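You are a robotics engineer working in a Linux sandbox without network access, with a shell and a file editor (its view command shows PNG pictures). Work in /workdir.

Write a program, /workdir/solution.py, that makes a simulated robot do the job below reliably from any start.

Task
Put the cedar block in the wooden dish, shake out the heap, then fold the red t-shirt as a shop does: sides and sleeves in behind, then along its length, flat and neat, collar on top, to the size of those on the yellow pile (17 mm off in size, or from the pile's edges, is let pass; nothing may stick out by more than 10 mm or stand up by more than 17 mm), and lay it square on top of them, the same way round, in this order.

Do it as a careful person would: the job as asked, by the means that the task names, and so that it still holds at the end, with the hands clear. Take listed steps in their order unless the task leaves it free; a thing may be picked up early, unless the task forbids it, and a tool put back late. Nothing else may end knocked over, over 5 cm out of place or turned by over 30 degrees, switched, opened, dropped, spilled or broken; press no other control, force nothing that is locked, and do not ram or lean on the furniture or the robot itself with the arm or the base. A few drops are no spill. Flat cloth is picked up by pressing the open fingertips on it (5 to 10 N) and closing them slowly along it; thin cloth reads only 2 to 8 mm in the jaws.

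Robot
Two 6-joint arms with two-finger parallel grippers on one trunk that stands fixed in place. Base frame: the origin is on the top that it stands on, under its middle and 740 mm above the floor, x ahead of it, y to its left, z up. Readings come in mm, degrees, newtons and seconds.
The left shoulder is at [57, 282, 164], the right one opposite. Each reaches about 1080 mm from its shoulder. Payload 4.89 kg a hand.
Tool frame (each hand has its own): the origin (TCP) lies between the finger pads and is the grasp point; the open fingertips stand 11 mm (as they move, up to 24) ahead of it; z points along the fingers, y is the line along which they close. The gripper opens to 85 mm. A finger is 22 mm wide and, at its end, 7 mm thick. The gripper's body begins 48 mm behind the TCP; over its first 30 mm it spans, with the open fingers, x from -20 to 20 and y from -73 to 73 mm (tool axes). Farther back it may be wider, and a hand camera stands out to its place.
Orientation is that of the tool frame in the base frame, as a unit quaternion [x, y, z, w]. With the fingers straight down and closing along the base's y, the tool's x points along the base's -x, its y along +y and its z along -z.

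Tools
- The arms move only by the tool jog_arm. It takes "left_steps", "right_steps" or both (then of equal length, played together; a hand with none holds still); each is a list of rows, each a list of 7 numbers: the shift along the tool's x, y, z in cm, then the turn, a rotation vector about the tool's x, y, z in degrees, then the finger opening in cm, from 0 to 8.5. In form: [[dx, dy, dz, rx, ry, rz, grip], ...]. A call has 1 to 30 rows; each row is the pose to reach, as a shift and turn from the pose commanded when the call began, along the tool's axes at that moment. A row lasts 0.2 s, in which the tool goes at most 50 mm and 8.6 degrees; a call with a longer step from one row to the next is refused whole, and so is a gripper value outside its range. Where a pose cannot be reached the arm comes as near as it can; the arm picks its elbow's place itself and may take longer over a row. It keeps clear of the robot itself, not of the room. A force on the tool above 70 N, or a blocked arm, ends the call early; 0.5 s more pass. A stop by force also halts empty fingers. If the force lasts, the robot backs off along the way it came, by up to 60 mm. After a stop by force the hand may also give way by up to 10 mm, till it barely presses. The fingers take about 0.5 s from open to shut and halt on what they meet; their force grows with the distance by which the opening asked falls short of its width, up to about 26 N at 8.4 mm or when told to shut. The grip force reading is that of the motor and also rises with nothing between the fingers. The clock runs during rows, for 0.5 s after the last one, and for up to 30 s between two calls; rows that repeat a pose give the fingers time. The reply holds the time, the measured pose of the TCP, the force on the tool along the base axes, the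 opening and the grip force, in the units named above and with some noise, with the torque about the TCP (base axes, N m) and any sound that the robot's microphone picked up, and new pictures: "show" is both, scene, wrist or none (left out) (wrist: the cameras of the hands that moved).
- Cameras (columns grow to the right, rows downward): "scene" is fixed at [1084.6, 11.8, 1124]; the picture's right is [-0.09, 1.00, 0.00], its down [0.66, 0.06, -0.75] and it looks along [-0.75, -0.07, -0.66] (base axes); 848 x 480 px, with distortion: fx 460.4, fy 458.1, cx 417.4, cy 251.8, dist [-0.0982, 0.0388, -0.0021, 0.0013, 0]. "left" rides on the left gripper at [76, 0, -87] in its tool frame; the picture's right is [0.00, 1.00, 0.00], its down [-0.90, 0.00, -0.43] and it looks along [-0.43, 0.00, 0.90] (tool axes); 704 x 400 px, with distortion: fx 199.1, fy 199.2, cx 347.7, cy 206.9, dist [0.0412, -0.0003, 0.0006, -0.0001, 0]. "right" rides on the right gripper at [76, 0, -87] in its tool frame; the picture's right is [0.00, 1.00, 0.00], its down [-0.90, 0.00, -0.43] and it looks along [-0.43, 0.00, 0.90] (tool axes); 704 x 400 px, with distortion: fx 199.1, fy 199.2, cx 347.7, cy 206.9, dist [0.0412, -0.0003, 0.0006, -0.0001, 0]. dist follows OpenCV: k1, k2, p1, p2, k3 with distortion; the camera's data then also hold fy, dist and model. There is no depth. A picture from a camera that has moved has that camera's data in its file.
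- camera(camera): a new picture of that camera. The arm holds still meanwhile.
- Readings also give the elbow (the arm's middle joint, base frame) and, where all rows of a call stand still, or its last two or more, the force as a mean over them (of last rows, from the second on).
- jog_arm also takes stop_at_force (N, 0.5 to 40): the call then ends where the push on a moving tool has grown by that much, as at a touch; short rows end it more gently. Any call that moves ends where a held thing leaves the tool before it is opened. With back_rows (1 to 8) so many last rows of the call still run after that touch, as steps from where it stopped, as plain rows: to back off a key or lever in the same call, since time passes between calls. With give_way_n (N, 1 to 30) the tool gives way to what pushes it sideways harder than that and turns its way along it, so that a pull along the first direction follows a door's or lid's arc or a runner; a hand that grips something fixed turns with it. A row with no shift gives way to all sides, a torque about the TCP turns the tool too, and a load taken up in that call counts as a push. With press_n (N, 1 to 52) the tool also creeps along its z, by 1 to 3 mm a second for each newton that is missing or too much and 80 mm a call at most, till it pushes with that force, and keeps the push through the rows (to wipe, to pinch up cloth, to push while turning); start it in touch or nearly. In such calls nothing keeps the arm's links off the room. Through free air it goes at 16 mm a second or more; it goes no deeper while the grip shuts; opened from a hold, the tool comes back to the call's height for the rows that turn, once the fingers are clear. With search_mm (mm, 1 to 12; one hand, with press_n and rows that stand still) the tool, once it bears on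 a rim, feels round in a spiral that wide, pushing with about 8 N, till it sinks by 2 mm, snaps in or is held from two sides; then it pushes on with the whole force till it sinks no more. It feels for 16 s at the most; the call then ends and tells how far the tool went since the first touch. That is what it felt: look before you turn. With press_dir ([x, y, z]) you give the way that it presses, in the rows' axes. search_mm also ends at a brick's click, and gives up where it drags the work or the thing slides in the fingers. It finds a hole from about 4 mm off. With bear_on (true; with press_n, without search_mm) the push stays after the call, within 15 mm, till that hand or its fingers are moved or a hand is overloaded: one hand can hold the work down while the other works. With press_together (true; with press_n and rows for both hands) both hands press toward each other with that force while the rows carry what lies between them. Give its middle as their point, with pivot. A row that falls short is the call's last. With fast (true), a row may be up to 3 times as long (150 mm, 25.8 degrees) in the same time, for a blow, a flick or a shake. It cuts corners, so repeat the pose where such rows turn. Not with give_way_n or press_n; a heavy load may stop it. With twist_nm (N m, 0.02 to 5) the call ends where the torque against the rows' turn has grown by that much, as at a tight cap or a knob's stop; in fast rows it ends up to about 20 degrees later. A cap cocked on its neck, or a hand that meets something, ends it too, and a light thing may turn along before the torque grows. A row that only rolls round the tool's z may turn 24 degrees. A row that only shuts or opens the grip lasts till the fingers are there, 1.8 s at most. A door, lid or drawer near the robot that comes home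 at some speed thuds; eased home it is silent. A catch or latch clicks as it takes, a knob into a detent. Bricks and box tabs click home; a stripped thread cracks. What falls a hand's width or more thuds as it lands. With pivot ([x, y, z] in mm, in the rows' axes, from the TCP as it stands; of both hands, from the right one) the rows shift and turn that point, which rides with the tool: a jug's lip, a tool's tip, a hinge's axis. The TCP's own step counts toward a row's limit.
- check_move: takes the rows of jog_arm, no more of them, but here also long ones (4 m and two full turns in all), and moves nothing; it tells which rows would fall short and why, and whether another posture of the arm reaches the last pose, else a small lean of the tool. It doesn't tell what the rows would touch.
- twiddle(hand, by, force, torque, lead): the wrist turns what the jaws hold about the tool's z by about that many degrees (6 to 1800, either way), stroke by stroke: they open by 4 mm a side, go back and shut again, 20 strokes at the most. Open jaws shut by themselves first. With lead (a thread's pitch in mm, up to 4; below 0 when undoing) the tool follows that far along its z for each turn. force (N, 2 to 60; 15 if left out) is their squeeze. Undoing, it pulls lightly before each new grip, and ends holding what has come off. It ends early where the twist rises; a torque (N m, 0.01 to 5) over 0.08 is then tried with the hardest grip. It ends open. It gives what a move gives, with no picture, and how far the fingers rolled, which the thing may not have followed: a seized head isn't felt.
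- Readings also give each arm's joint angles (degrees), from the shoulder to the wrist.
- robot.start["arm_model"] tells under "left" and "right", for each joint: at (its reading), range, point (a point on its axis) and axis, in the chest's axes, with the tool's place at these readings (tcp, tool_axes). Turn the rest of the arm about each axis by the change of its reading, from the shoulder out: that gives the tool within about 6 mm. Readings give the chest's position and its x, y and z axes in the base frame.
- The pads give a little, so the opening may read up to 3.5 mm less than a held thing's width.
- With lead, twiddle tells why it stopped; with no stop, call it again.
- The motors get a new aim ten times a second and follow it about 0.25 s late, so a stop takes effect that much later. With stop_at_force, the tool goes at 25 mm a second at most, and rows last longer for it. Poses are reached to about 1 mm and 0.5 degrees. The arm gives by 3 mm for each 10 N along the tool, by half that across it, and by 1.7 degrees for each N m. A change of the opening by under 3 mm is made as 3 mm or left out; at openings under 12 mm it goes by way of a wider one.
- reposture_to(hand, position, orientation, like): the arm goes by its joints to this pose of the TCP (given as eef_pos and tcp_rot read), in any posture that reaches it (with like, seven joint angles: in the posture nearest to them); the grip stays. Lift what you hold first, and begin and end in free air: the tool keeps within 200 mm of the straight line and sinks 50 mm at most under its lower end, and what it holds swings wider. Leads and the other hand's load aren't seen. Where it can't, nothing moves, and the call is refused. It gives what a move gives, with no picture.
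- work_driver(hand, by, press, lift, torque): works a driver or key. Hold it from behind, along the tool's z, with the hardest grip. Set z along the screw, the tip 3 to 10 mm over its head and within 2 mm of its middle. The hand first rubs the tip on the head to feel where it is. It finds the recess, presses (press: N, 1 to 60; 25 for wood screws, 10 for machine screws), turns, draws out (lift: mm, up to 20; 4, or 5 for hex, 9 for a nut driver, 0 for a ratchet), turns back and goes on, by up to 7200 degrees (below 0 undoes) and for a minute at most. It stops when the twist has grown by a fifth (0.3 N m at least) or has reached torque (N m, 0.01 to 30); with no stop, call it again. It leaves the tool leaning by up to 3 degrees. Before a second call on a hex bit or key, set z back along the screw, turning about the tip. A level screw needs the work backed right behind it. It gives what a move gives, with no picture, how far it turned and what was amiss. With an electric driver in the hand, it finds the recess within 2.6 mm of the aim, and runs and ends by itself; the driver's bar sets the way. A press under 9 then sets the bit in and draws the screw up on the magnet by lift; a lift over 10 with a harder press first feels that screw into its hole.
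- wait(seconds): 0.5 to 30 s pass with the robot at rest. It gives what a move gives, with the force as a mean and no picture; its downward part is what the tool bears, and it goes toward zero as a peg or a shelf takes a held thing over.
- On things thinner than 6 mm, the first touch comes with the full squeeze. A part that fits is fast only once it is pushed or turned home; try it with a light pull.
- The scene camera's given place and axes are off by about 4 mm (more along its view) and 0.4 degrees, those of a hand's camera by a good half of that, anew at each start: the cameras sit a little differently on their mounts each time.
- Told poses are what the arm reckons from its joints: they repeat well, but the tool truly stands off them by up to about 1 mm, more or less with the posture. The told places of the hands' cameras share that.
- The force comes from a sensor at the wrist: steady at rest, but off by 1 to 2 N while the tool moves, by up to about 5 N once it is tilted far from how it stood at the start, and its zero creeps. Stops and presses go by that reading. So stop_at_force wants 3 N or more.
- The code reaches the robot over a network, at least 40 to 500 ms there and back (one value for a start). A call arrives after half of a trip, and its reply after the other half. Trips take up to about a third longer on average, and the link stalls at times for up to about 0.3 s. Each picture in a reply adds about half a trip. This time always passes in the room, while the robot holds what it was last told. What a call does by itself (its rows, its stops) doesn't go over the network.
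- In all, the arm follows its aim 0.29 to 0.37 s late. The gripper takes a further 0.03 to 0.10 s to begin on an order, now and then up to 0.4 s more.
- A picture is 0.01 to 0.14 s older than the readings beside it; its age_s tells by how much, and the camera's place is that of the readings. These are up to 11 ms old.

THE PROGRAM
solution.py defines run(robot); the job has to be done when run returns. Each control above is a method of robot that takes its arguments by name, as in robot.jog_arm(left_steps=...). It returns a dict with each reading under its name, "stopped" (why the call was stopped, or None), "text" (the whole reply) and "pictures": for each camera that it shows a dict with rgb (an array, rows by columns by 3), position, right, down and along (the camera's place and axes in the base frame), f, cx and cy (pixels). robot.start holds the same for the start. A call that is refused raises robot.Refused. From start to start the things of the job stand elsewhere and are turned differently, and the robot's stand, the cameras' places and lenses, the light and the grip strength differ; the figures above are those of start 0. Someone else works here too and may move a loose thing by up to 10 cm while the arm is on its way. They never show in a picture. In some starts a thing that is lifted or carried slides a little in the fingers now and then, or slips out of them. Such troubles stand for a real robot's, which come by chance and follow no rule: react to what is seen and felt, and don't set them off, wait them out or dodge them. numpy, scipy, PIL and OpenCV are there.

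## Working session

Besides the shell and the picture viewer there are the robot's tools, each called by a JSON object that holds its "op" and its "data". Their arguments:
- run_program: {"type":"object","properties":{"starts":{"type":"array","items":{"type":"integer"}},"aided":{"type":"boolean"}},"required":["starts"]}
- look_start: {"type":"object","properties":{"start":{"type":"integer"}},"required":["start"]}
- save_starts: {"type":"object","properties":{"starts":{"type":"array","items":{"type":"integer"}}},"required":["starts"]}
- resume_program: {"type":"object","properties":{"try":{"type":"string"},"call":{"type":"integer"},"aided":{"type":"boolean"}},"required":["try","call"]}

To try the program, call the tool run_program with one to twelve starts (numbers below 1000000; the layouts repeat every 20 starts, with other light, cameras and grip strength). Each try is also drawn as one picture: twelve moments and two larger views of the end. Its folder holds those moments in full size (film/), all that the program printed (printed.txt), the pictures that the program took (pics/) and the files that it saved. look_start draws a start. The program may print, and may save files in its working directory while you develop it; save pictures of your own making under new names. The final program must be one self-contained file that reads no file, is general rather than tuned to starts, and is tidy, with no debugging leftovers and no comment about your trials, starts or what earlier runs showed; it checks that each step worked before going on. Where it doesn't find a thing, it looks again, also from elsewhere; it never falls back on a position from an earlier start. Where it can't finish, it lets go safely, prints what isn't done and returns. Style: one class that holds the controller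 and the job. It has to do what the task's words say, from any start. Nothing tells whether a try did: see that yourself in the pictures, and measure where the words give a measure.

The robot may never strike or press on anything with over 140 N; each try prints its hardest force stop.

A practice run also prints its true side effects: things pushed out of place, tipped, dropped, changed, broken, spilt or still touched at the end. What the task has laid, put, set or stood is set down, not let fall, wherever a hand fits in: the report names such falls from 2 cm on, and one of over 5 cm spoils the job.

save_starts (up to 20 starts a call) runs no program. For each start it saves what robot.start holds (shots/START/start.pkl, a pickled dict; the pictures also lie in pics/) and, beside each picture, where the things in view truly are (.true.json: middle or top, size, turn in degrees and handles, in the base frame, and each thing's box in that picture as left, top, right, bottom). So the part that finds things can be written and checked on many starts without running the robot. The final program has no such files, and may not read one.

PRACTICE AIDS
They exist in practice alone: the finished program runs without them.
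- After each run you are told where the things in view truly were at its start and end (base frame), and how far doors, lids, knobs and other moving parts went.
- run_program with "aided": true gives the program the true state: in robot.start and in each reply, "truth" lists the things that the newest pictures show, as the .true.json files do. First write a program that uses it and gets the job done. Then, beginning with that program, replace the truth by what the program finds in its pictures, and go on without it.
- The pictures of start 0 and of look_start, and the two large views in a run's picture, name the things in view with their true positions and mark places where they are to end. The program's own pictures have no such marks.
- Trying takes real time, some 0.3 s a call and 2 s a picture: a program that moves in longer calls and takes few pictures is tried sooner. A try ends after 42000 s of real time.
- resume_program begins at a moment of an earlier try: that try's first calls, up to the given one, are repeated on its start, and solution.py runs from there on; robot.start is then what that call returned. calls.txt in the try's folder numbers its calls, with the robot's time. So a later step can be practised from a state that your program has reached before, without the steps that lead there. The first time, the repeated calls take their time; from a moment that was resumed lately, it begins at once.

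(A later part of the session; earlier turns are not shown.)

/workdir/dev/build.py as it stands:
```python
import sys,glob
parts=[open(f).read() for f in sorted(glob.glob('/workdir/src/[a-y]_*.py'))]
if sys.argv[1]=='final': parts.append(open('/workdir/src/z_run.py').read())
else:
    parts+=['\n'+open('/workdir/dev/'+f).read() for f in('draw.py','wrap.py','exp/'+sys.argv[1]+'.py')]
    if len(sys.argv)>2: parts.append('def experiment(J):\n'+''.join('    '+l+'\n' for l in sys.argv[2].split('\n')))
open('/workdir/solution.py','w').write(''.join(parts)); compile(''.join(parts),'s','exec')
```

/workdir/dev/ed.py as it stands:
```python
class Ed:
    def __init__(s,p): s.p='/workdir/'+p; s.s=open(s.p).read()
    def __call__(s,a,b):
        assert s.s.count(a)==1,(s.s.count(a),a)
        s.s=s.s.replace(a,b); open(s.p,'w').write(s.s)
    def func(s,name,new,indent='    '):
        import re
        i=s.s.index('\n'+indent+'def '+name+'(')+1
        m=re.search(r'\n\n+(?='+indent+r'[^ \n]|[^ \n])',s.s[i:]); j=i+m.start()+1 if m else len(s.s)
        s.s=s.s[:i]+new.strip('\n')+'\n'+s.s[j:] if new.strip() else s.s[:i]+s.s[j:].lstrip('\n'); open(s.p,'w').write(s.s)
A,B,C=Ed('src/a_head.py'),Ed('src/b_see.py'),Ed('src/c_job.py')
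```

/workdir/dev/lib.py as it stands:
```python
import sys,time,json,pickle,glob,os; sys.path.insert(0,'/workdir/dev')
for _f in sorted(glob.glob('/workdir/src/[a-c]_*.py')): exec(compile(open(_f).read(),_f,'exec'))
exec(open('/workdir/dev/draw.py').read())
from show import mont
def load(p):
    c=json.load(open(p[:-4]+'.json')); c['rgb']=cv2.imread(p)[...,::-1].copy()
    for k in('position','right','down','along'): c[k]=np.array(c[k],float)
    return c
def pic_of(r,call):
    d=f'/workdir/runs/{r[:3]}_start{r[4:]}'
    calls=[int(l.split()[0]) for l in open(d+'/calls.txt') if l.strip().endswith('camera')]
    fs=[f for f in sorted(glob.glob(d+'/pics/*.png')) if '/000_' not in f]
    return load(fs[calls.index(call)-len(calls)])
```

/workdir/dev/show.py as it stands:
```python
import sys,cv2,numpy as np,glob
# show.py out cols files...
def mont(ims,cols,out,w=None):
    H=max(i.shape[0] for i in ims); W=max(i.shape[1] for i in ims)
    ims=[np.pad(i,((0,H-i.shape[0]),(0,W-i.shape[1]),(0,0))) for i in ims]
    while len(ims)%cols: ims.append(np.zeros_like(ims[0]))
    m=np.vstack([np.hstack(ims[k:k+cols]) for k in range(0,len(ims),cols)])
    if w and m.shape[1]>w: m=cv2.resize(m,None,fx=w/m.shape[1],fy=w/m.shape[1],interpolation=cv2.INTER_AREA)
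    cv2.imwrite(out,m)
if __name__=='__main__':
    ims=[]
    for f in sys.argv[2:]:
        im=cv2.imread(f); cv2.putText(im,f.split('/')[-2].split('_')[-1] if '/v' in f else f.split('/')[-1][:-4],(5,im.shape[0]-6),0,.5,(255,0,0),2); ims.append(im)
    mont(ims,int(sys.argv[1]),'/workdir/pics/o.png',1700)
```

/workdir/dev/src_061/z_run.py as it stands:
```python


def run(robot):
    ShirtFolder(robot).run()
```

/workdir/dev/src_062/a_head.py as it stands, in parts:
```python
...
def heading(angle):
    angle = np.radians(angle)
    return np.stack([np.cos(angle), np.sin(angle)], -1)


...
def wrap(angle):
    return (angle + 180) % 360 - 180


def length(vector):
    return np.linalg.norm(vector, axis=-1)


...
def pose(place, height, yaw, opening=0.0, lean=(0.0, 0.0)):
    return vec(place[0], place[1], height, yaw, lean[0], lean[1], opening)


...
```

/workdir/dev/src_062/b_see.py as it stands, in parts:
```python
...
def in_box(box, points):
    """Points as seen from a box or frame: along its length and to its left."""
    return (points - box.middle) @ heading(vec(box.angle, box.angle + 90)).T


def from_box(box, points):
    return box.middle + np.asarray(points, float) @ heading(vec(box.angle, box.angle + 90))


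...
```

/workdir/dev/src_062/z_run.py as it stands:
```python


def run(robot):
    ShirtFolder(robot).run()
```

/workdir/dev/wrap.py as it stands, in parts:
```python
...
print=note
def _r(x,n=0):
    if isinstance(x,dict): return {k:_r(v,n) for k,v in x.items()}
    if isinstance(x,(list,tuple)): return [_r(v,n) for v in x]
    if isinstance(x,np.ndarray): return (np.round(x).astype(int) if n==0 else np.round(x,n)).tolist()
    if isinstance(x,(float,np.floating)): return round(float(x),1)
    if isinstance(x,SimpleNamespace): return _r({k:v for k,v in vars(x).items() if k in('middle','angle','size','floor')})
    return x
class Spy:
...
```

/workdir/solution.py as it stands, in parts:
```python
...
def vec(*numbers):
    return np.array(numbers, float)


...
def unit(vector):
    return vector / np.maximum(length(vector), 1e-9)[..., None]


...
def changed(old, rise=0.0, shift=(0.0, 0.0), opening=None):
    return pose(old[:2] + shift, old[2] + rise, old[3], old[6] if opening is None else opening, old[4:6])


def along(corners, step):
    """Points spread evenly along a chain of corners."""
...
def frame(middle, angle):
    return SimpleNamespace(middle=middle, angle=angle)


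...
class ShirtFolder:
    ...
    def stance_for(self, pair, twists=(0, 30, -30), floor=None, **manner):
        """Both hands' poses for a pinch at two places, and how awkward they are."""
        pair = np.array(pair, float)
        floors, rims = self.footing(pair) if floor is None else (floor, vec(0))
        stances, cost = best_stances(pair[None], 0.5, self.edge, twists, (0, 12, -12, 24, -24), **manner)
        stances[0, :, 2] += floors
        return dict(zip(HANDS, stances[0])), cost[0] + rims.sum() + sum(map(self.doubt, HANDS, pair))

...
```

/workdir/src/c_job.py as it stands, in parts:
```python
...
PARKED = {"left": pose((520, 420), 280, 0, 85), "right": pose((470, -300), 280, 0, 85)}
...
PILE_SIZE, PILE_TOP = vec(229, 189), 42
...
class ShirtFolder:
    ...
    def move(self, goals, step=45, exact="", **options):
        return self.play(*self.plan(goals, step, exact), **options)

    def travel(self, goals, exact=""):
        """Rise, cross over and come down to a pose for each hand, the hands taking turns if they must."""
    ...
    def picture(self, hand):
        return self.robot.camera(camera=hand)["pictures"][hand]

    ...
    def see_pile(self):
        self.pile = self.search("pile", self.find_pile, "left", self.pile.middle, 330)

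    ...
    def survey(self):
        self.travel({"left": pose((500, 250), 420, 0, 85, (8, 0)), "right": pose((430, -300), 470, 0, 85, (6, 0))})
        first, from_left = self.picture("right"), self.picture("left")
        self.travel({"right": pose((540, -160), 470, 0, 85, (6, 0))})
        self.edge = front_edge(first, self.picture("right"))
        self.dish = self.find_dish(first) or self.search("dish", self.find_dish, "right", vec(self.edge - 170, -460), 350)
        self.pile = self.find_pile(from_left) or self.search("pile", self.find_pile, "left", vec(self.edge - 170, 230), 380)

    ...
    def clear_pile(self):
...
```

```bash
cd /workdir; for d in runs/063_start261 runs/063_start268 runs/061_start236; do echo $d; stat -c '%w %n' $d/pics/*.png | awk '{print substr($2,1,5), $4}' | sed 's/ .*\// /' | awk 'NR%6==1' | tr '\n' ';'; stat -c '%w|%z' $d/film.png; done
python3 - <<'EOF'
exec(open('/workdir/dev/ed.py').read())
C('''    def stack(self, work):
''','''    def square_pile(self):
        """Look at the pile again, and push its top shirt back by the fold if that was dragged forward."""
        before = self.pile
        self.see_pile()
        for _ in range(2):
            longer = self.pile.size[0] - before.size[0]
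            if longer < 6 or length(in_box(before, self.pile.middle) + (longer / 2 + 7, 0)) > 12:
                return
            places = from_box(before, [(-PILE_SIZE[0] / 2 - gap, 0) for gap in (longer + 38, 10, 25)])
            stops = [pose(place, PILE_TOP / 2 + 4, wrap(before.angle + 180), 85) for place in places]
            self.travel({"left": stops[0], "right": PARKED["right"]})
            self.move({"left": stops[1:]}, 6)
            self.see_pile()

    def stack(self, work):
''')
C('''        if clear:
            self.see_pile()
''','''        if clear:
            self.square_pile()
''')
EOF
cat > dev/exp/shear.py <<'EOF'
def yellow(J,tag):
    J.picture('left'); a,b=(DEV.truth['folded child t-shirt'+k] for k in('','2'))
    builtins.print(tag,'top',a['centre'],a['yaw'],a['tilt'],'low',b['centre'],b['yaw'],'seen',_r(J.pile))
def run(robot):
    J=DEV.job=ShirtFolder(Spy(robot))
    J.survey(); J.clear_pile(); J.see_pile(); yellow(J,'start')
    for far in (32,16):
        P=J.pile; yaw=wrap(P.angle+180)
        stops=[pose(p,25,yaw,85) for p in from_box(P,[(145,0),(124-far,0),(140,0)])]
        J.travel({'left':stops[0],'right':PARKED['right']}); J.move({'left':stops[1:]},6)
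        J.see_pile(); yellow(J,'sheared'); J.pile=P
        J.square_pile(); yellow(J,'after')
    raise Exception('end of the lab test: this build must not count as a finished program')
EOF
python3 dev/build.py shear
```

```text
runs/063_start261
21:29 000_left.png;21:29 008_right.png;21:29 030_right.png;22:03 097_right.png;22:28 138_left.png;22:28 149_right.png;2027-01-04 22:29:26.968256138 +0000|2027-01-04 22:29:26.968256138 +0000
runs/063_start268
21:29 000_left.png;21:29 008_right.png;21:29 029_right.png;22:01 097_right.png;22:24 138_left.png;23:02 189_right.png;23:29 235_right.png;23:57 268_right.png;00:44 335_right.png;00:58 370_left.png;01:11 395_left.png;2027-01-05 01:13:06.168615022 +0000|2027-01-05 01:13:06.172615022 +0000
runs/061_start236
18:12 000_left.png;18:12 008_right.png;18:13 032_right.png;18:42 099_right.png;19:15 160_right.png;19:43 219_right.png;20:05 267_right.png;20:30 328_right.png;20:42 359_left.png;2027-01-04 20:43:31.502435795 +0000|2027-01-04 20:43:31.506435795 +0000
```

{"op": "run_program", "data": {"starts": [8,6,5,19], "aided": true}}

```text
start 8: the program crashed; ended at 77 s after 52 calls; force stops 0; side effects: none; picture: runs/064_start8/film.png
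truly, at the start (base frame, mm): cedar block middle [466.0, 214.0, 51.0], turned 74.0 degrees; wooden dish top [479.0, -528.0, 5.0], turned 89.0 degrees; red t-shirt middle [102.0, 175.0, 31.0], its own corners (two of the hem, then the upper outer ends) [[168.0, 162.0, 2.0], [110.0, 171.0, 2.0], [90.0, 277.0, 1.0], [139.0, 90.0, 1.0]], the middle of its top edge [5.0, 205.0, 2.0], 21% lying open; folded child t-shirt middle [450.0, 224.0, 31.0], turned 60.0 degrees; folded child t-shirt middle [454.0, 225.0, 10.0], turned 58.0 degrees
truly, at the end (base frame, mm): cedar block middle [477.0, -526.0, 23.0], turned -1.0 degrees; wooden dish top [479.0, -528.0, 5.0], turned 89.0 degrees; red t-shirt middle [102.0, 175.0, 31.0], its own corners (two of the hem, then the upper outer ends) [[168.0, 162.0, 2.0], [110.0, 171.0, 2.0], [90.0, 277.0, 1.0], [139.0, 90.0, 1.0]], the middle of its top edge [5.0, 205.0, 2.0], 21% lying open; folded child t-shirt middle [501.0, 195.0, 31.0], turned 60.0 degrees; folded child t-shirt middle [492.0, 205.0, 10.0], turned 59.0 degrees; wooden dish middle [479.0, -528.0, 12.0], turned 89.0 degrees
start top [450.0, 224.0, 31.0] 60.0 0 low [454.0, 225.0, 10.0] 58.0 seen {'middle': [456, 219], 'angle': 149.5, 'size': [219, 183]}
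sheared top [484.0, 204.0, 31.0] 59.0 0 low [479.0, 210.0, 10.0] 58.0 seen {'middle': [487, 203], 'angle': 150.9, 'size': [224, 182]}
after top [484.0, 204.0, 31.0] 59.0 0 low [479.0, 210.0, 10.0] 58.0 seen {'middle': [487, 202], 'angle': 150.3, 'size': [225, 183]}
sheared top [501.0, 195.0, 31.0] 60.0 0 low [492.0, 205.0, 10.0] 59.0 seen {'middle': [503, 194], 'angle': 150.6, 'size': [228, 183]}
after top [501.0, 195.0, 31.0] 60.0 0 low [492.0, 205.0, 10.0] 59.0 seen {'middle': [503, 193], 'angle': 150.3, 'size': [228, 183]}
Traceback (most recent call last):
  File "solution.py", line 1498, in run
    raise Exception('end of the lab test: this build must not count as a finished program')
Exception: end of the lab test: this build must not count as a finished program

start 6: the program crashed; ended at 56 s after 39 calls; force stops 0; side effects: none; picture: runs/064_start6/film.png
truly, at the start (base frame, mm): cedar block middle [311.0, 221.0, 51.0], turned 138.0 degrees; wooden dish top [325.0, -501.0, 5.0], turned 101.0 degrees; red t-shirt middle [-25.0, 161.0, 31.0], its own corners (two of the hem, then the upper outer ends) [[41.0, 147.0, 2.0], [-17.0, 156.0, 2.0], [-37.0, 264.0, 1.0], [11.0, 75.0, 1.0]], the middle of its top edge [-121.0, 192.0, 2.0], 20% lying open; folded child t-shirt middle [296.0, 211.0, 31.0], turned 123.0 degrees
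truly, at the end (base frame, mm): cedar block middle [328.0, -506.0, 14.0], turned 10.0 degrees; wooden dish top [325.0, -501.0, 5.0], turned 101.0 degrees; red t-shirt middle [-25.0, 161.0, 31.0], its own corners (two of the hem, then the upper outer ends) [[41.0, 147.0, 2.0], [-17.0, 156.0, 2.0], [-37.0, 264.0, 1.0], [11.0, 75.0, 1.0]], the middle of its top edge [-121.0, 192.0, 2.0], 20% lying open; folded child t-shirt middle [334.0, 235.0, 31.0], turned 123.0 degrees; folded child t-shirt middle [322.0, 231.0, 10.0], turned 122.0 degrees; wooden dish middle [325.0, -501.0, 12.0], turned 101.0 degrees
start top [296.0, 211.0, 31.0] 123.0 0 low [297.0, 215.0, 10.0] 122.0 seen {'middle': [297, 208], 'angle': 214.0, 'size': [223, 187]}
sheared top [321.0, 229.0, 31.0] 124.0 0 low [314.0, 227.0, 10.0] 122.0 seen {'middle': [321, 225], 'angle': 213.7, 'size': [226, 186]}
after top [321.0, 229.0, 31.0] 124.0 0 low [314.0, 227.0, 10.0] 122.0 seen {'middle': [322, 225], 'angle': 213.7, 'size': [226, 186]}
sheared top [334.0, 235.0, 31.0] 123.0 0 low [322.0, 231.0, 10.0] 122.0 seen {'middle': [332, 230], 'angle': 213.7, 'size': [231, 186]}
after top [334.0, 235.0, 31.0] 123.0 0 low [322.0, 231.0, 10.0] 122.0 seen {'middle': [332, 229], 'angle': 213.0, 'size': [231, 187]}
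Traceback (most recent call last):
  File "solution.py", line 1498, in run
    raise Exception('end of the lab test: this build must not count as a finished program')
Exception: end of the lab test: this build must not count as a finished program

start 5: the program crashed; ended at 55 s after 37 calls; force stops 0; side effects: none; picture: runs/064_start5/film.png
truly, at the start (base frame, mm): cedar block middle [493.0, 233.0, 51.0], turned 107.0 degrees; wooden dish top [550.0, -510.0, 5.0], turned 118.0 degrees; red t-shirt middle [165.0, 203.0, 31.0], its own corners (two of the hem, then the upper outer ends) [[232.0, 208.0, 2.0], [174.0, 201.0, 2.0], [127.0, 299.0, 1.0], [222.0, 130.0, 1.0]], the middle of its top edge [64.0, 208.0, 2.0], 20% lying open; folded child t-shirt middle [475.0, 232.0, 31.0], turned 93.0 degrees; folded child t-shirt middle [478.0, 235.0, 10.0], turned 91.0 degrees
truly, at the end (base frame, mm): cedar block middle [550.0, -509.0, 14.0], turned -153.0 degrees; wooden dish top [550.0, -510.0, 5.0], turned 118.0 degrees; red t-shirt middle [165.0, 203.0, 31.0], its own corners (two of the hem, then the upper outer ends) [[232.0, 208.0, 2.0], [174.0, 201.0, 2.0], [127.0, 299.0, 1.0], [222.0, 130.0, 1.0]], the middle of its top edge [64.0, 208.0, 2.0], 20% lying open; folded child t-shirt middle [516.0, 237.0, 31.0], turned 94.0 degrees; folded child t-shirt middle [503.0, 239.0, 10.0], turned 92.0 degrees; wooden dish middle [550.0, -510.0, 12.0], turned 118.0 degrees
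start top [475.0, 232.0, 31.0] 93.0 0 low [478.0, 235.0, 10.0] 91.0 seen {'middle': [473, 232], 'angle': 183.5, 'size': [224, 186]}
sheared top [505.0, 235.0, 31.0] 93.0 0 low [496.0, 237.0, 10.0] 92.0 seen {'middle': [500, 237], 'angle': 185.7, 'size': [231, 186]}
after top [505.0, 235.0, 31.0] 93.0 0 low [496.0, 237.0, 10.0] 92.0 seen {'middle': [500, 235], 'angle': 184.4, 'size': [230, 186]}
sheared top [516.0, 237.0, 31.0] 94.0 0 low [503.0, 239.0, 10.0] 92.0 seen {'middle': [511, 237], 'angle': 184.2, 'size': [231, 187]}
after top [516.0, 237.0, 31.0] 94.0 0 low [503.0, 239.0, 10.0] 92.0 seen {'middle': [511, 237], 'angle': 184.3, 'size': [231, 187]}
Traceback (most recent call last):
  File "solution.py", line 1498, in run
    raise Exception('end of the lab test: this build must not count as a finished program')
Exception: end of the lab test: this build must not count as a finished program

start 19: the program crashed; ended at 75 s after 52 calls; force stops 0; side effects: none; picture: runs/064_start19/film.png
truly, at the start (base frame, mm): cedar block middle [414.0, 117.0, 51.0], turned 111.0 degrees; wooden dish top [433.0, -483.0, 5.0], turned 68.0 degrees; red t-shirt middle [50.0, 160.0, 31.0], its own corners (two of the hem, then the upper outer ends) [[117.0, 165.0, 2.0], [59.0, 158.0, 2.0], [12.0, 256.0, 1.0], [107.0, 88.0, 1.0]], the middle of its top edge [-51.0, 165.0, 2.0], 21% lying open; folded child t-shirt middle [396.0, 114.0, 31.0], turned 97.0 degrees; folded child t-shirt middle [399.0, 118.0, 10.0], turned 95.0 degrees; wooden dish middle [433.0, -483.0, 12.0], turned 68.0 degrees
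truly, at the end (base frame, mm): cedar block middle [436.0, -478.0, 14.0], turned 159.0 degrees; wooden dish top [433.0, -483.0, 5.0], turned 68.0 degrees; red t-shirt middle [50.0, 160.0, 31.0], its own corners (two of the hem, then the upper outer ends) [[117.0, 165.0, 2.0], [59.0, 158.0, 2.0], [12.0, 256.0, 1.0], [107.0, 88.0, 1.0]], the middle of its top edge [-51.0, 165.0, 2.0], 21% lying open; folded child t-shirt middle [443.0, 121.0, 31.0], turned 97.0 degrees; folded child t-shirt middle [429.0, 122.0, 10.0], turned 96.0 degrees; wooden dish middle [433.0, -483.0, 12.0], turned 68.0 degrees
start top [396.0, 114.0, 31.0] 97.0 0 low [399.0, 118.0, 10.0] 95.0 seen {'middle': [399, 113], 'angle': 187.1, 'size': [222, 185]}
sheared top [429.0, 119.0, 31.0] 97.0 0 low [417.0, 120.0, 10.0] 95.0 seen {'middle': [428, 118], 'angle': 187.1, 'size': [230, 185]}
after top [429.0, 119.0, 31.0] 97.0 0 low [417.0, 120.0, 10.0] 95.0 seen {'middle': [428, 118], 'angle': 187.4, 'size': [231, 184]}
sheared top [443.0, 121.0, 31.0] 97.0 0 low [429.0, 122.0, 10.0] 96.0 seen {'middle': [442, 119], 'angle': 187.4, 'size': [230, 185]}
after top [443.0, 121.0, 31.0] 97.0 0 low [429.0, 122.0, 10.0] 96.0 seen {'middle': [440, 119], 'angle': 187.9, 'size': [231, 185]}
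Traceback (most recent call last):
  File "solution.py", line 1498, in run
    raise Exception('end of the lab test: this build must not count as a finished program')
Exception: end of the lab test: this build must not count as a finished program
```

```bash
cd /workdir; grep -v find_pile runs/064_start8/log.txt | cut -c1-190 | head -40; echo; grep -v find_pile runs/064_start19/log.txt | grep -i "setback\|TEXT" | cut -c1-190
python3 - <<'EOF'
exec(open('/workdir/dev/ed.py').read())
C.func('square_pile','''
    def square_pile(self):
        """Look at the pile again, and nudge it together from both ends if its top shirt was dragged along."""
        before = self.pile.size[0]
        self.see_pile()
        if self.pile.size[0] < before + 6:
            return
        gap = self.pile.size[0] / 2 + 32
        ends = from_box(self.pile, [(gap, 0), (-gap, 0)])
        choices = [self.stance_for(ends[::order], (0,), 6, opening=60) for order in (1, -1)]
        stance, cost = min(choices, key=lambda choice: choice[1])
        if cost < 900:
            strokes = gap - PILE_SIZE[0] / 2 - vec(12, 27)
            self.travel(stance, "end")
            self.move({hand: [changed(goal, 0, stroke * unit(self.pile.middle - goal[:2])) for stroke in strokes]
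                       for hand, goal in stance.items()}, 6, stop_at_force=8)
            self.see_pile()
''')
EOF
cat > dev/exp/shear.py <<'EOF'
def yellow(J,tag):
    J.picture('left'); a,b=(DEV.truth['folded child t-shirt'+k] for k in('','2'))
    builtins.print(tag,'top',a['centre'],a['yaw'],a['tilt'],'low',b['centre'],b['yaw'],'seen',_r(J.pile))
def run(robot):
    J=DEV.job=ShirtFolder(Spy(robot))
    J.survey(); J.clear_pile(); J.see_pile(); yellow(J,'start')
    P=J.pile; ends=from_box(P,[(140,0),(-132,0)])
    ch=[J.stance_for(ends[::o],(0,),vec(25,3)[::o],opening=60)+(o,) for o in(1,-1)]
    st,cost,o=min(ch,key=lambda c:c[1]); builtins.print('cost',[round(c[1]) for c in ch])
    yaw=wrap(P.angle+180)
    for z,a,b in((25,145,80),(5,-190,-135),(25,140,95)):
        if z==5: z=25; fast=45
        else: fast=6
        stops=[pose(p,z,yaw,85) for p in from_box(P,[(a,0),(b,0),(b+15*np.sign(a),0)])]
        if a>0: J.travel({'left':stops[0],'right':PARKED['right']}); J.move({'left':stops[1:]},45); break
    J.see_pile(); yellow(J,'sheared'); J.pile=P
    J.square_pile(); yellow(J,'after')
    raise SystemExit('end of the lab test')
EOF
python3 dev/build.py shear; sed -i "s/raise SystemExit('end of the lab test')/raise Exception('end of the lab test')/" solution.py dev/exp/shear.py
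cat > /tmp/f.py <<'EOF'
exec(open('/workdir/dev/lib.py').read())
for n in range(20):
    T=[]
    for f in sorted(glob.glob(f'/workdir/shots/{n}/pics/*.true.json')):
        t=json.load(open(f)); T+=[x for x in (t['things'] if isinstance(t,dict) else t) if 'folded' in x['name']]
    if not T: continue
    S=ShirtFolder.__new__(ShirtFolder); S.tried=[]; S.edge={6:470,10:470,14:520,15:520,19:570}.get(n,624); P=frame(vec(*T[0]['centre'][:2]),T[0]['yaw']+90)
    print(n,[[round(S.stance_for(from_box(P,[(g-15,0),(-g-15,0)])[::o],(0,),6,opening=60)[1]) for o in(1,-1)] for g in(155,126)],end='; ')
EOF
python3 /tmp/f.py
```

```text
  5     4     7 find_dish {'middle': [477, -526], 'angle': 178.9, 'size': [164, 117]}
  5     4     7 edge 622.0
  5     4     7 == take_block
  7     8    13 find_block {'middle': [466, 214], 'angle': 74.1, 'size': [64, 34], 'floor': np.int64(42)}
  9    12    19 find_block {'middle': [465, 213], 'angle': 74.5, 'size': [67, 34], 'floor': np.int64(42)}
 12    17    28 setback: the block is not in the right hand
 16    25    38 find_dish {'middle': [480, -529], 'angle': 178.7, 'size': [162, 112]}
 17    25    39 find_block None
 19    27    42 == take_block
 21    31    48 find_block {'middle': [457, 260], 'angle': 64.8, 'size': [67, 19], 'floor': np.int64(42)}
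 23    35    54 find_block {'middle': [460, 263], 'angle': 65.0, 'size': [79, 20], 'floor': np.int64(42)}
 28    44    70 find_dish {'middle': [481, -526], 'angle': 178.4, 'size': [162, 115]}
 30    50    79 release l[520, 570, 280, 0, 0, 0] o=85.1 F[1, 0, 0] r[483, -526, 9, -1, 0, 0] o=18.1 F[0, 0, 0]
 33    53    84 find_dish {'middle': [480, -528], 'angle': 178.9, 'size': [161, 112]}
 34    53    85 find_block {'middle': [478, -523], 'angle': 180.0, 'size': [66, 20], 'floor': np.int64(6)}

 13    14    27   TEXT stopped in row 4 (right hand): the held thing left the tool; the commanded pose is now the measured one
 13    16    27 setback: stopped in row 4 (right hand): the held thing left the tool; the commanded pose is now the measured one
0 [[4, 1563], [0, 1564]]; 1 [[0, 0], [0, 0]]; 2 [[0, 6], [0, 4]]; 3 [[4, 3], [2, 1]]; 4 [[4, 13], [0, 11]]; 5 [[0, 10], [0, 9]]; 6 [[0, 0], [0, 0]]; 7 [[0, 0], [0, 0]]; 8 [[4, 2423], [0, 2487]]; 9 [[7, 0], [7, 0]]; 10 [[1541, 2029], [1357, 1651]]; 11 [[4, 56], [0, 43]]; 12 [[0, 0], [0, 0]]; 13 [[0, 1221], [0, 1219]]; 14 [[1244, 2740], [42, 1570]]; 15 [[4, 6], [1, 0]]; 16 [[14, 1357], [4, 1357]]; 17 [[14, 2190], [11, 2247]]; 18 [[21, 0], [7, 0]]; 19 [[0, 0], [0, 0]]; 
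```

{"op": "run_program", "data": {"starts": [8,6,5,18], "aided": true}}

```text
start 8: the program crashed; ended at 40 s after 30 calls; force stops 0; side effects: none; picture: runs/065_start8/film.png
truly, at the start (base frame, mm): cedar block middle [466.0, 214.0, 51.0], turned 74.0 degrees; wooden dish top [479.0, -528.0, 5.0], turned 89.0 degrees; red t-shirt middle [102.0, 175.0, 31.0], its own corners (two of the hem, then the upper outer ends) [[168.0, 162.0, 2.0], [110.0, 171.0, 2.0], [90.0, 277.0, 1.0], [139.0, 90.0, 1.0]], the middle of its top edge [5.0, 205.0, 2.0], 21% lying open; folded child t-shirt middle [450.0, 224.0, 31.0], turned 60.0 degrees; folded child t-shirt middle [454.0, 225.0, 10.0], turned 58.0 degrees
truly, at the end (base frame, mm): cedar block middle [486.0, -527.0, 14.0], turned -1.0 degrees; wooden dish top [479.0, -528.0, 5.0], turned 89.0 degrees; red t-shirt middle [102.0, 175.0, 31.0], its own corners (two of the hem, then the upper outer ends) [[168.0, 162.0, 2.0], [110.0, 171.0, 2.0], [90.0, 277.0, 1.0], [139.0, 90.0, 1.0]], the middle of its top edge [5.0, 205.0, 2.0], 21% lying open; folded child t-shirt middle [490.0, 202.0, 31.0], turned 60.0 degrees; folded child t-shirt middle [488.0, 208.0, 10.0], turned 59.0 degrees; wooden dish middle [479.0, -528.0, 12.0], turned 89.0 degrees
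start top [450.0, 224.0, 31.0] 60.0 0 low [454.0, 225.0, 10.0] 58.0 seen {'middle': [457, 219], 'angle': 150.1, 'size': [219, 182]}
cost [3, 2476]
sheared top [490.0, 202.0, 31.0] 60.0 0 low [488.0, 208.0, 10.0] 59.0 seen {'middle': [494, 199], 'angle': 150.3, 'size': [222, 183]}
after top [490.0, 202.0, 31.0] 60.0 0 low [488.0, 208.0, 10.0] 59.0 seen {'middle': [494, 200], 'angle': 150.8, 'size': [221, 182]}
Traceback (most recent call last):
  File "solution.py", line 1506, in run
    raise Exception('end of the lab test')
Exception: end of the lab test

start 6: the program crashed; ended at 43 s after 32 calls; force stops 0; side effects: none; picture: runs/065_start6/film.png
truly, at the start (base frame, mm): cedar block middle [311.0, 221.0, 51.0], turned 138.0 degrees; wooden dish top [325.0, -501.0, 5.0], turned 101.0 degrees; red t-shirt middle [-25.0, 161.0, 31.0], its own corners (two of the hem, then the upper outer ends) [[41.0, 147.0, 2.0], [-17.0, 156.0, 2.0], [-37.0, 264.0, 1.0], [11.0, 75.0, 1.0]], the middle of its top edge [-121.0, 192.0, 2.0], 20% lying open; folded child t-shirt middle [296.0, 211.0, 31.0], turned 123.0 degrees
truly, at the end (base frame, mm): cedar block middle [324.0, -507.0, 14.0], turned 11.0 degrees; wooden dish top [325.0, -501.0, 5.0], turned 101.0 degrees; red t-shirt middle [-25.0, 161.0, 31.0], its own corners (two of the hem, then the upper outer ends) [[41.0, 147.0, 2.0], [-17.0, 156.0, 2.0], [-37.0, 264.0, 1.0], [11.0, 75.0, 1.0]], the middle of its top edge [-121.0, 192.0, 2.0], 20% lying open; folded child t-shirt middle [326.0, 233.0, 31.0], turned 124.0 degrees; folded child t-shirt middle [320.0, 232.0, 10.0], turned 122.0 degrees; wooden dish middle [325.0, -501.0, 12.0], turned 101.0 degrees
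start top [296.0, 211.0, 31.0] 123.0 0 low [297.0, 215.0, 10.0] 122.0 seen {'middle': [296, 208], 'angle': 214.3, 'size': [223, 187]}
cost [0, 0]
sheared top [326.0, 233.0, 31.0] 124.0 0 low [320.0, 232.0, 10.0] 122.0 seen {'middle': [327, 228], 'angle': 212.6, 'size': [226, 187]}
after top [326.0, 233.0, 31.0] 124.0 0 low [320.0, 232.0, 10.0] 122.0 seen {'middle': [326, 229], 'angle': 213.7, 'size': [226, 187]}
Traceback (most recent call last):
  File "solution.py", line 1506, in run
    raise Exception('end of the lab test')
Exception: end of the lab test

start 5: the program crashed; ended at 44 s after 34 calls; force stops 0; side effects: none; picture: runs/065_start5/film.png
truly, at the start (base frame, mm): cedar block middle [493.0, 233.0, 51.0], turned 107.0 degrees; wooden dish top [550.0, -510.0, 5.0], turned 118.0 degrees; red t-shirt middle [165.0, 203.0, 31.0], its own corners (two of the hem, then the upper outer ends) [[232.0, 208.0, 2.0], [174.0, 201.0, 2.0], [127.0, 299.0, 1.0], [222.0, 130.0, 1.0]], the middle of its top edge [64.0, 208.0, 2.0], 20% lying open; folded child t-shirt middle [475.0, 232.0, 31.0], turned 93.0 degrees; folded child t-shirt middle [478.0, 235.0, 10.0], turned 91.0 degrees
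truly, at the end (base frame, mm): cedar block middle [552.0, -509.0, 14.0], turned -153.0 degrees; wooden dish top [550.0, -510.0, 5.0], turned 118.0 degrees; red t-shirt middle [165.0, 203.0, 31.0], its own corners (two of the hem, then the upper outer ends) [[232.0, 208.0, 2.0], [174.0, 201.0, 2.0], [127.0, 299.0, 1.0], [222.0, 130.0, 1.0]], the middle of its top edge [64.0, 208.0, 2.0], 20% lying open; folded child t-shirt middle [514.0, 235.0, 31.0], turned 93.0 degrees; folded child t-shirt middle [505.0, 238.0, 10.0], turned 92.0 degrees; wooden dish middle [550.0, -510.0, 12.0], turned 118.0 degrees
start top [475.0, 232.0, 31.0] 93.0 0 low [478.0, 235.0, 10.0] 91.0 seen {'middle': [474, 232], 'angle': 183.6, 'size': [224, 186]}
cost [0, 4]
sheared top [514.0, 235.0, 31.0] 93.0 0 low [505.0, 238.0, 10.0] 92.0 seen {'middle': [510, 236], 'angle': 184.5, 'size': [229, 185]}
after top [514.0, 235.0, 31.0] 93.0 0 low [505.0, 238.0, 10.0] 92.0 seen {'middle': [509, 236], 'angle': 184.6, 'size': [229, 186]}
Traceback (most recent call last):
  File "solution.py", line 1506, in run
    raise Exception('end of the lab test')
Exception: end of the lab test

start 18: the program crashed; ended at 49 s after 33 calls; force stops 0; side effects: none; picture: runs/065_start18/film.png
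truly, at the start (base frame, mm): cedar block middle [450.0, 311.0, 51.0], turned 132.0 degrees; wooden dish top [458.0, -494.0, 5.0], turned 84.0 degrees; red t-shirt middle [167.0, 200.0, 31.0], its own corners (two of the hem, then the upper outer ends) [[233.0, 187.0, 2.0], [175.0, 196.0, 2.0], [155.0, 302.0, 1.0], [203.0, 115.0, 1.0]], the middle of its top edge [71.0, 230.0, 2.0], 20% lying open; folded child t-shirt middle [434.0, 303.0, 31.0], turned 118.0 degrees; folded child t-shirt middle [435.0, 307.0, 10.0], turned 116.0 degrees; wooden dish middle [458.0, -494.0, 12.0], turned 84.0 degrees
truly, at the end (base frame, mm): cedar block middle [461.0, -497.0, 14.0], turned 174.0 degrees; wooden dish top [458.0, -494.0, 5.0], turned 84.0 degrees; red t-shirt middle [167.0, 200.0, 31.0], its own corners (two of the hem, then the upper outer ends) [[233.0, 187.0, 2.0], [175.0, 196.0, 2.0], [155.0, 302.0, 1.0], [203.0, 115.0, 1.0]], the middle of its top edge [71.0, 230.0, 2.0], 20% lying open; folded child t-shirt middle [469.0, 316.0, 31.0], turned 115.0 degrees; folded child t-shirt middle [455.0, 317.0, 10.0], turned 116.0 degrees; wooden dish middle [458.0, -494.0, 12.0], turned 84.0 degrees
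start top [434.0, 303.0, 31.0] 118.0 0 low [435.0, 307.0, 10.0] 116.0 seen {'middle': [435, 300], 'angle': 205.9, 'size': [225, 189]}
cost [11, 0]
sheared top [469.0, 316.0, 31.0] 115.0 0 low [455.0, 317.0, 10.0] 116.0 seen {'middle': [467, 314], 'angle': 205.6, 'size': [229, 189]}
after top [469.0, 316.0, 31.0] 115.0 0 low [455.0, 317.0, 10.0] 116.0 seen {'middle': [466, 315], 'angle': 206.6, 'size': [231, 188]}
Traceback (most recent call last):
  File "solution.py", line 1506, in run
    raise Exception('end of the lab test')
Exception: end of the lab test
```

```bash
cd /workdir; cat > dev/exp/shear.py <<'EOF'
def yellow(J,tag):
    J.picture('left'); a,b=(DEV.truth['folded child t-shirt'+k] for k in('','2'))
    builtins.print(tag,'top',a['centre'],a['yaw'],a['tilt'],'low',b['centre'],b['yaw'],'seen',_r(J.pile))
def run(robot):
    J=DEV.job=ShirtFolder(Spy(robot))
    J.survey(); J.clear_pile(); J.see_pile(); yellow(J,'start')
    P=J.pile; ends=from_box(P,[(-126,0),(140,0)]); way=-heading(P.angle)
    st={'left':pose(ends[0],1.5,wrap(P.angle+180),40,56*way),'right':pose(ends[1],25,wrap(P.angle+180),60,-10*way)}
    J.travel(st,'end')
    J.move({'left':[changed(st['left'],0,-d*way) for d in(10,14,-30)],'right':[changed(st['right'],0,d*way) for d in(20,34,20)]},6,'all',stop_at_force=10)
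    J.move({'left':[changed(st['left'],10,45*way)]},20,'all')
    J.see_pile(); yellow(J,'sheared'); J.pile=P
    J.square_pile(); yellow(J,'after')
    J.pile.size=J.pile.size-10; J.square_pile(); yellow(J,'forced')
    raise Exception('end of the lab test')
EOF
python3 dev/build.py shear
```

```text
(no output)
```

{"op": "run_program", "data": {"starts": [6,19,1], "aided": true}}

```text
start 6: the program crashed; ended at 89 s after 49 calls; force stops 0; side effects: none; picture: runs/066_start6/film.png
truly, at the start (base frame, mm): cedar block middle [311.0, 221.0, 51.0], turned 138.0 degrees; wooden dish top [325.0, -501.0, 5.0], turned 101.0 degrees; red t-shirt middle [-25.0, 161.0, 31.0], its own corners (two of the hem, then the upper outer ends) [[41.0, 147.0, 2.0], [-17.0, 156.0, 2.0], [-37.0, 264.0, 1.0], [11.0, 75.0, 1.0]], the middle of its top edge [-121.0, 192.0, 2.0], 20% lying open; folded child t-shirt middle [296.0, 211.0, 31.0], turned 123.0 degrees
truly, at the end (base frame, mm): cedar block middle [322.0, -508.0, 14.0], turned 11.0 degrees; wooden dish top [325.0, -501.0, 5.0], turned 101.0 degrees; red t-shirt middle [-25.0, 161.0, 31.0], its own corners (two of the hem, then the upper outer ends) [[41.0, 147.0, 2.0], [-17.0, 156.0, 2.0], [-37.0, 264.0, 1.0], [11.0, 75.0, 1.0]], the middle of its top edge [-121.0, 192.0, 2.0], 20% lying open; folded child t-shirt middle [310.0, 223.0, 31.0], turned 125.0 degrees; folded child t-shirt middle [302.0, 221.0, 10.0], turned 124.0 degrees; wooden dish middle [325.0, -501.0, 12.0], turned 101.0 degrees
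start top [296.0, 211.0, 31.0] 123.0 0 low [297.0, 215.0, 10.0] 122.0 seen {'middle': [296, 209], 'angle': 214.7, 'size': [223, 187]}
sheared top [310.0, 221.0, 31.0] 124.0 0 low [294.0, 213.0, 10.0] 123.0 seen {'middle': [307, 214], 'angle': 213.7, 'size': [234, 187]}
after top [308.0, 221.0, 31.0] 124.0 0 low [300.0, 219.0, 10.0] 124.0 seen {'middle': [308, 217], 'angle': 214.5, 'size': [227, 187]}
forced top [310.0, 223.0, 31.0] 125.0 0 low [302.0, 221.0, 10.0] 124.0 seen {'middle': [311, 220], 'angle': 214.7, 'size': [225, 187]}
Traceback (most recent call last):
  File "solution.py", line 1503, in run
    raise Exception('end of the lab test')
Exception: end of the lab test

start 19: the program crashed; ended at 61 s after 41 calls; force stops 0; side effects: none; picture: runs/066_start19/film.png
truly, at the start (base frame, mm): cedar block middle [414.0, 117.0, 51.0], turned 111.0 degrees; wooden dish top [433.0, -483.0, 5.0], turned 68.0 degrees; red t-shirt middle [50.0, 160.0, 31.0], its own corners (two of the hem, then the upper outer ends) [[117.0, 165.0, 2.0], [59.0, 158.0, 2.0], [12.0, 256.0, 1.0], [107.0, 88.0, 1.0]], the middle of its top edge [-51.0, 165.0, 2.0], 21% lying open; folded child t-shirt middle [396.0, 114.0, 31.0], turned 97.0 degrees; folded child t-shirt middle [399.0, 118.0, 10.0], turned 95.0 degrees; wooden dish middle [433.0, -483.0, 12.0], turned 68.0 degrees
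truly, at the end (base frame, mm): cedar block middle [438.0, -481.0, 14.0], turned 159.0 degrees; wooden dish top [433.0, -483.0, 5.0], turned 68.0 degrees; red t-shirt middle [50.0, 160.0, 31.0], its own corners (two of the hem, then the upper outer ends) [[117.0, 165.0, 2.0], [59.0, 158.0, 2.0], [12.0, 256.0, 1.0], [107.0, 88.0, 1.0]], the middle of its top edge [-51.0, 165.0, 2.0], 21% lying open; folded child t-shirt middle [414.0, 118.0, 31.0], turned 98.0 degrees; folded child t-shirt middle [406.0, 120.0, 10.0], turned 96.0 degrees; wooden dish middle [433.0, -483.0, 12.0], turned 68.0 degrees
start top [396.0, 114.0, 31.0] 97.0 0 low [399.0, 118.0, 10.0] 95.0 seen {'middle': [398, 113], 'angle': 187.1, 'size': [222, 185]}
sheared top [408.0, 116.0, 31.0] 97.0 0 low [400.0, 118.0, 10.0] 95.0 seen {'middle': [410, 114], 'angle': 186.5, 'size': [224, 185]}
after top [408.0, 116.0, 31.0] 97.0 0 low [400.0, 118.0, 10.0] 95.0 seen {'middle': [409, 114], 'angle': 186.5, 'size': [224, 184]}
forced top [414.0, 118.0, 31.0] 98.0 0 low [406.0, 120.0, 10.0] 96.0 seen {'middle': [416, 116], 'angle': 187.6, 'size': [223, 186]}
Traceback (most recent call last):
  File "solution.py", line 1503, in run
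    raise Exception('end of the lab test')
Exception: end of the lab test

start 1: the program crashed; ended at 80 s after 47 calls; force stops 0; side effects: none; picture: runs/066_start1/film.png
truly, at the start (base frame, mm): cedar block middle [435.0, 156.0, 51.0], turned 109.0 degrees; wooden dish top [473.0, -518.0, 5.0], turned 71.0 degrees; red t-shirt middle [134.0, 201.0, 31.0], its own corners (two of the hem, then the upper outer ends) [[201.0, 194.0, 2.0], [142.0, 198.0, 2.0], [113.0, 303.0, 1.0], [178.0, 120.0, 1.0]], the middle of its top edge [35.0, 224.0, 2.0], 21% lying open; folded child t-shirt middle [417.0, 155.0, 31.0], turned 95.0 degrees; folded child t-shirt middle [419.0, 158.0, 10.0], turned 93.0 degrees
truly, at the end (base frame, mm): cedar block middle [472.0, -521.0, 14.0], turned 161.0 degrees; wooden dish top [473.0, -518.0, 5.0], turned 71.0 degrees; red t-shirt middle [134.0, 201.0, 31.0], its own corners (two of the hem, then the upper outer ends) [[201.0, 194.0, 2.0], [142.0, 198.0, 2.0], [113.0, 303.0, 1.0], [178.0, 120.0, 1.0]], the middle of its top edge [35.0, 224.0, 2.0], 21% lying open; folded child t-shirt middle [443.0, 161.0, 31.0], turned 94.0 degrees; folded child t-shirt middle [435.0, 162.0, 10.0], turned 95.0 degrees; wooden dish middle [473.0, -518.0, 12.0], turned 71.0 degrees
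start top [417.0, 155.0, 31.0] 95.0 0 low [419.0, 158.0, 10.0] 93.0 seen {'middle': [419, 157], 'angle': 185.7, 'size': [220, 181]}
sheared top [438.0, 157.0, 31.0] 95.0 0 low [418.0, 158.0, 10.0] 94.0 seen {'middle': [434, 157], 'angle': 183.8, 'size': [233, 182]}
after top [437.0, 161.0, 31.0] 94.0 0 low [428.0, 161.0, 10.0] 95.0 seen {'middle': [438, 163], 'angle': 185.1, 'size': [222, 182]}
forced top [443.0, 161.0, 31.0] 94.0 0 low [435.0, 162.0, 10.0] 95.0 seen {'middle': [444, 163], 'angle': 185.1, 'size': [223, 182]}
Traceback (most recent call last):
  File "solution.py", line 1503, in run
    raise Exception('end of the lab test')
Exception: end of the lab test
```

```bash
cd /workdir && grep -n "vec(12, 27)" src/c_job.py && wc -l src/*.py && cat dev/build.py && ls runs | tail -20
```

```text
706:            strokes = gap - PILE_SIZE[0] / 2 - vec(12, 27)
  254 src/a_head.py
  299 src/b_see.py
  832 src/c_job.py
    4 src/z_run.py
 1389 total
import sys,glob
parts=[open(f).read() for f in sorted(glob.glob('/workdir/src/[a-y]_*.py'))]
if sys.argv[1]=='final': parts.append(open('/workdir/src/z_run.py').read())
else:
    parts+=['\n'+open('/workdir/dev/'+f).read() for f in('draw.py','wrap.py','exp/'+sys.argv[1]+'.py')]
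    if len(sys.argv)>2: parts.append('def experiment(J):\n'+''.join('    '+l+'\n' for l in sys.argv[2].split('\n')))
open('/workdir/solution.py','w').write(''.join(parts)); compile(''.join(parts),'s','exec')
062_start250
062_start251
062_start255
062_start256
062_start257
062_start258
062_start259
063_start261
063_start268
064_start19
064_start5
064_start6
064_start8
065_start18
065_start5
065_start6
065_start8
066_start1
066_start19
066_start6
```

```bash
cd /workdir && grep -n "def " src/c_job.py
```

```text
23:def other(hand):
27:def either_way(*pairs):
33:    def __init__(self, robot):
47:    def measured(self, hand):
56:    def opening(self, hand):
59:    def plan(self, goals, step=45, exact=""):
84:    def play(self, paths, room, **options):
118:    def move(self, goals, step=45, exact="", **options):
121:    def travel(self, goals, exact=""):
139:    def make_room(self):
150:    def picture(self, hand):
153:    def look(self, hand, place, height):
161:    def search(self, name, find, hand, places, height):
170:    def on_table(self, picture, height):
174:    def find_pile(self, picture):
183:    def find_dish(self, picture):
187:    def find_block(self, picture):
199:    def find_cloth(self, picture, height=3):
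208:    def see_pile(self):
211:    def see_work(self):
223:    def see_shirt(self):
233:    def survey(self):
243:    def one_hand_stance(self, hand, places, height, yaws, opening, idle=ASIDE):
252:    def grip_on(self, box, height, opening):
260:    def take_block(self, near):
276:    def put_block(self):
293:    def see_block_in_dish(self):
298:    def clear_pile(self):
316:    def check_grip(self, name="cloth", least=1.0):
321:    def release(self, rows, way=(0, 0)):
328:    def footing(self, places):
334:    def doubt(self, hand, places):
338:    def stance_for(self, pair, twists=(0, 30, -30), floor=None, **manner):
346:    def pinch(self, stance, inward=(0, 0)):
361:    def hold(self):
368:    def carried(self, stops):
378:    def carry(self, stops, step=45, **options):
382:    def hang(self, height, width=None):
394:    def plan_lay(self, outline, later, width):
410:        def laid(lays, local):
414:        def awkward(lays, pairs, height):
424:        def best(lays):
437:        def lattice(*axes):
444:    def lay(self, outline, held=((0, 1), (0, -1)), later=(), parting=LET_GO):
468:    def set_down(self, cloth):
477:    def recover(self, trouble, cloth=True):
500:    def draw_out(self, shirt):
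518:    def open_up(self, shirt):
548:    def relay(self, shirt, repeated):
587:    def shake_out(self):
612:    def first_side(self, stance):
622:    def fold_over(self, work, options, landing, flick=False):
654:    def second_side(self, work):
666:    def collar_down(self, work):
680:    def tow(self, work, goal):
695:    def square_pile(self):
712:    def stack(self, work):
739:    def routes(start):
757:    def pat(self, work):
765:    def check_packet(self, leeway):
783:    def fold_and_stack(self):
804:    def do_shirt(self):
816:    def run(self):
```

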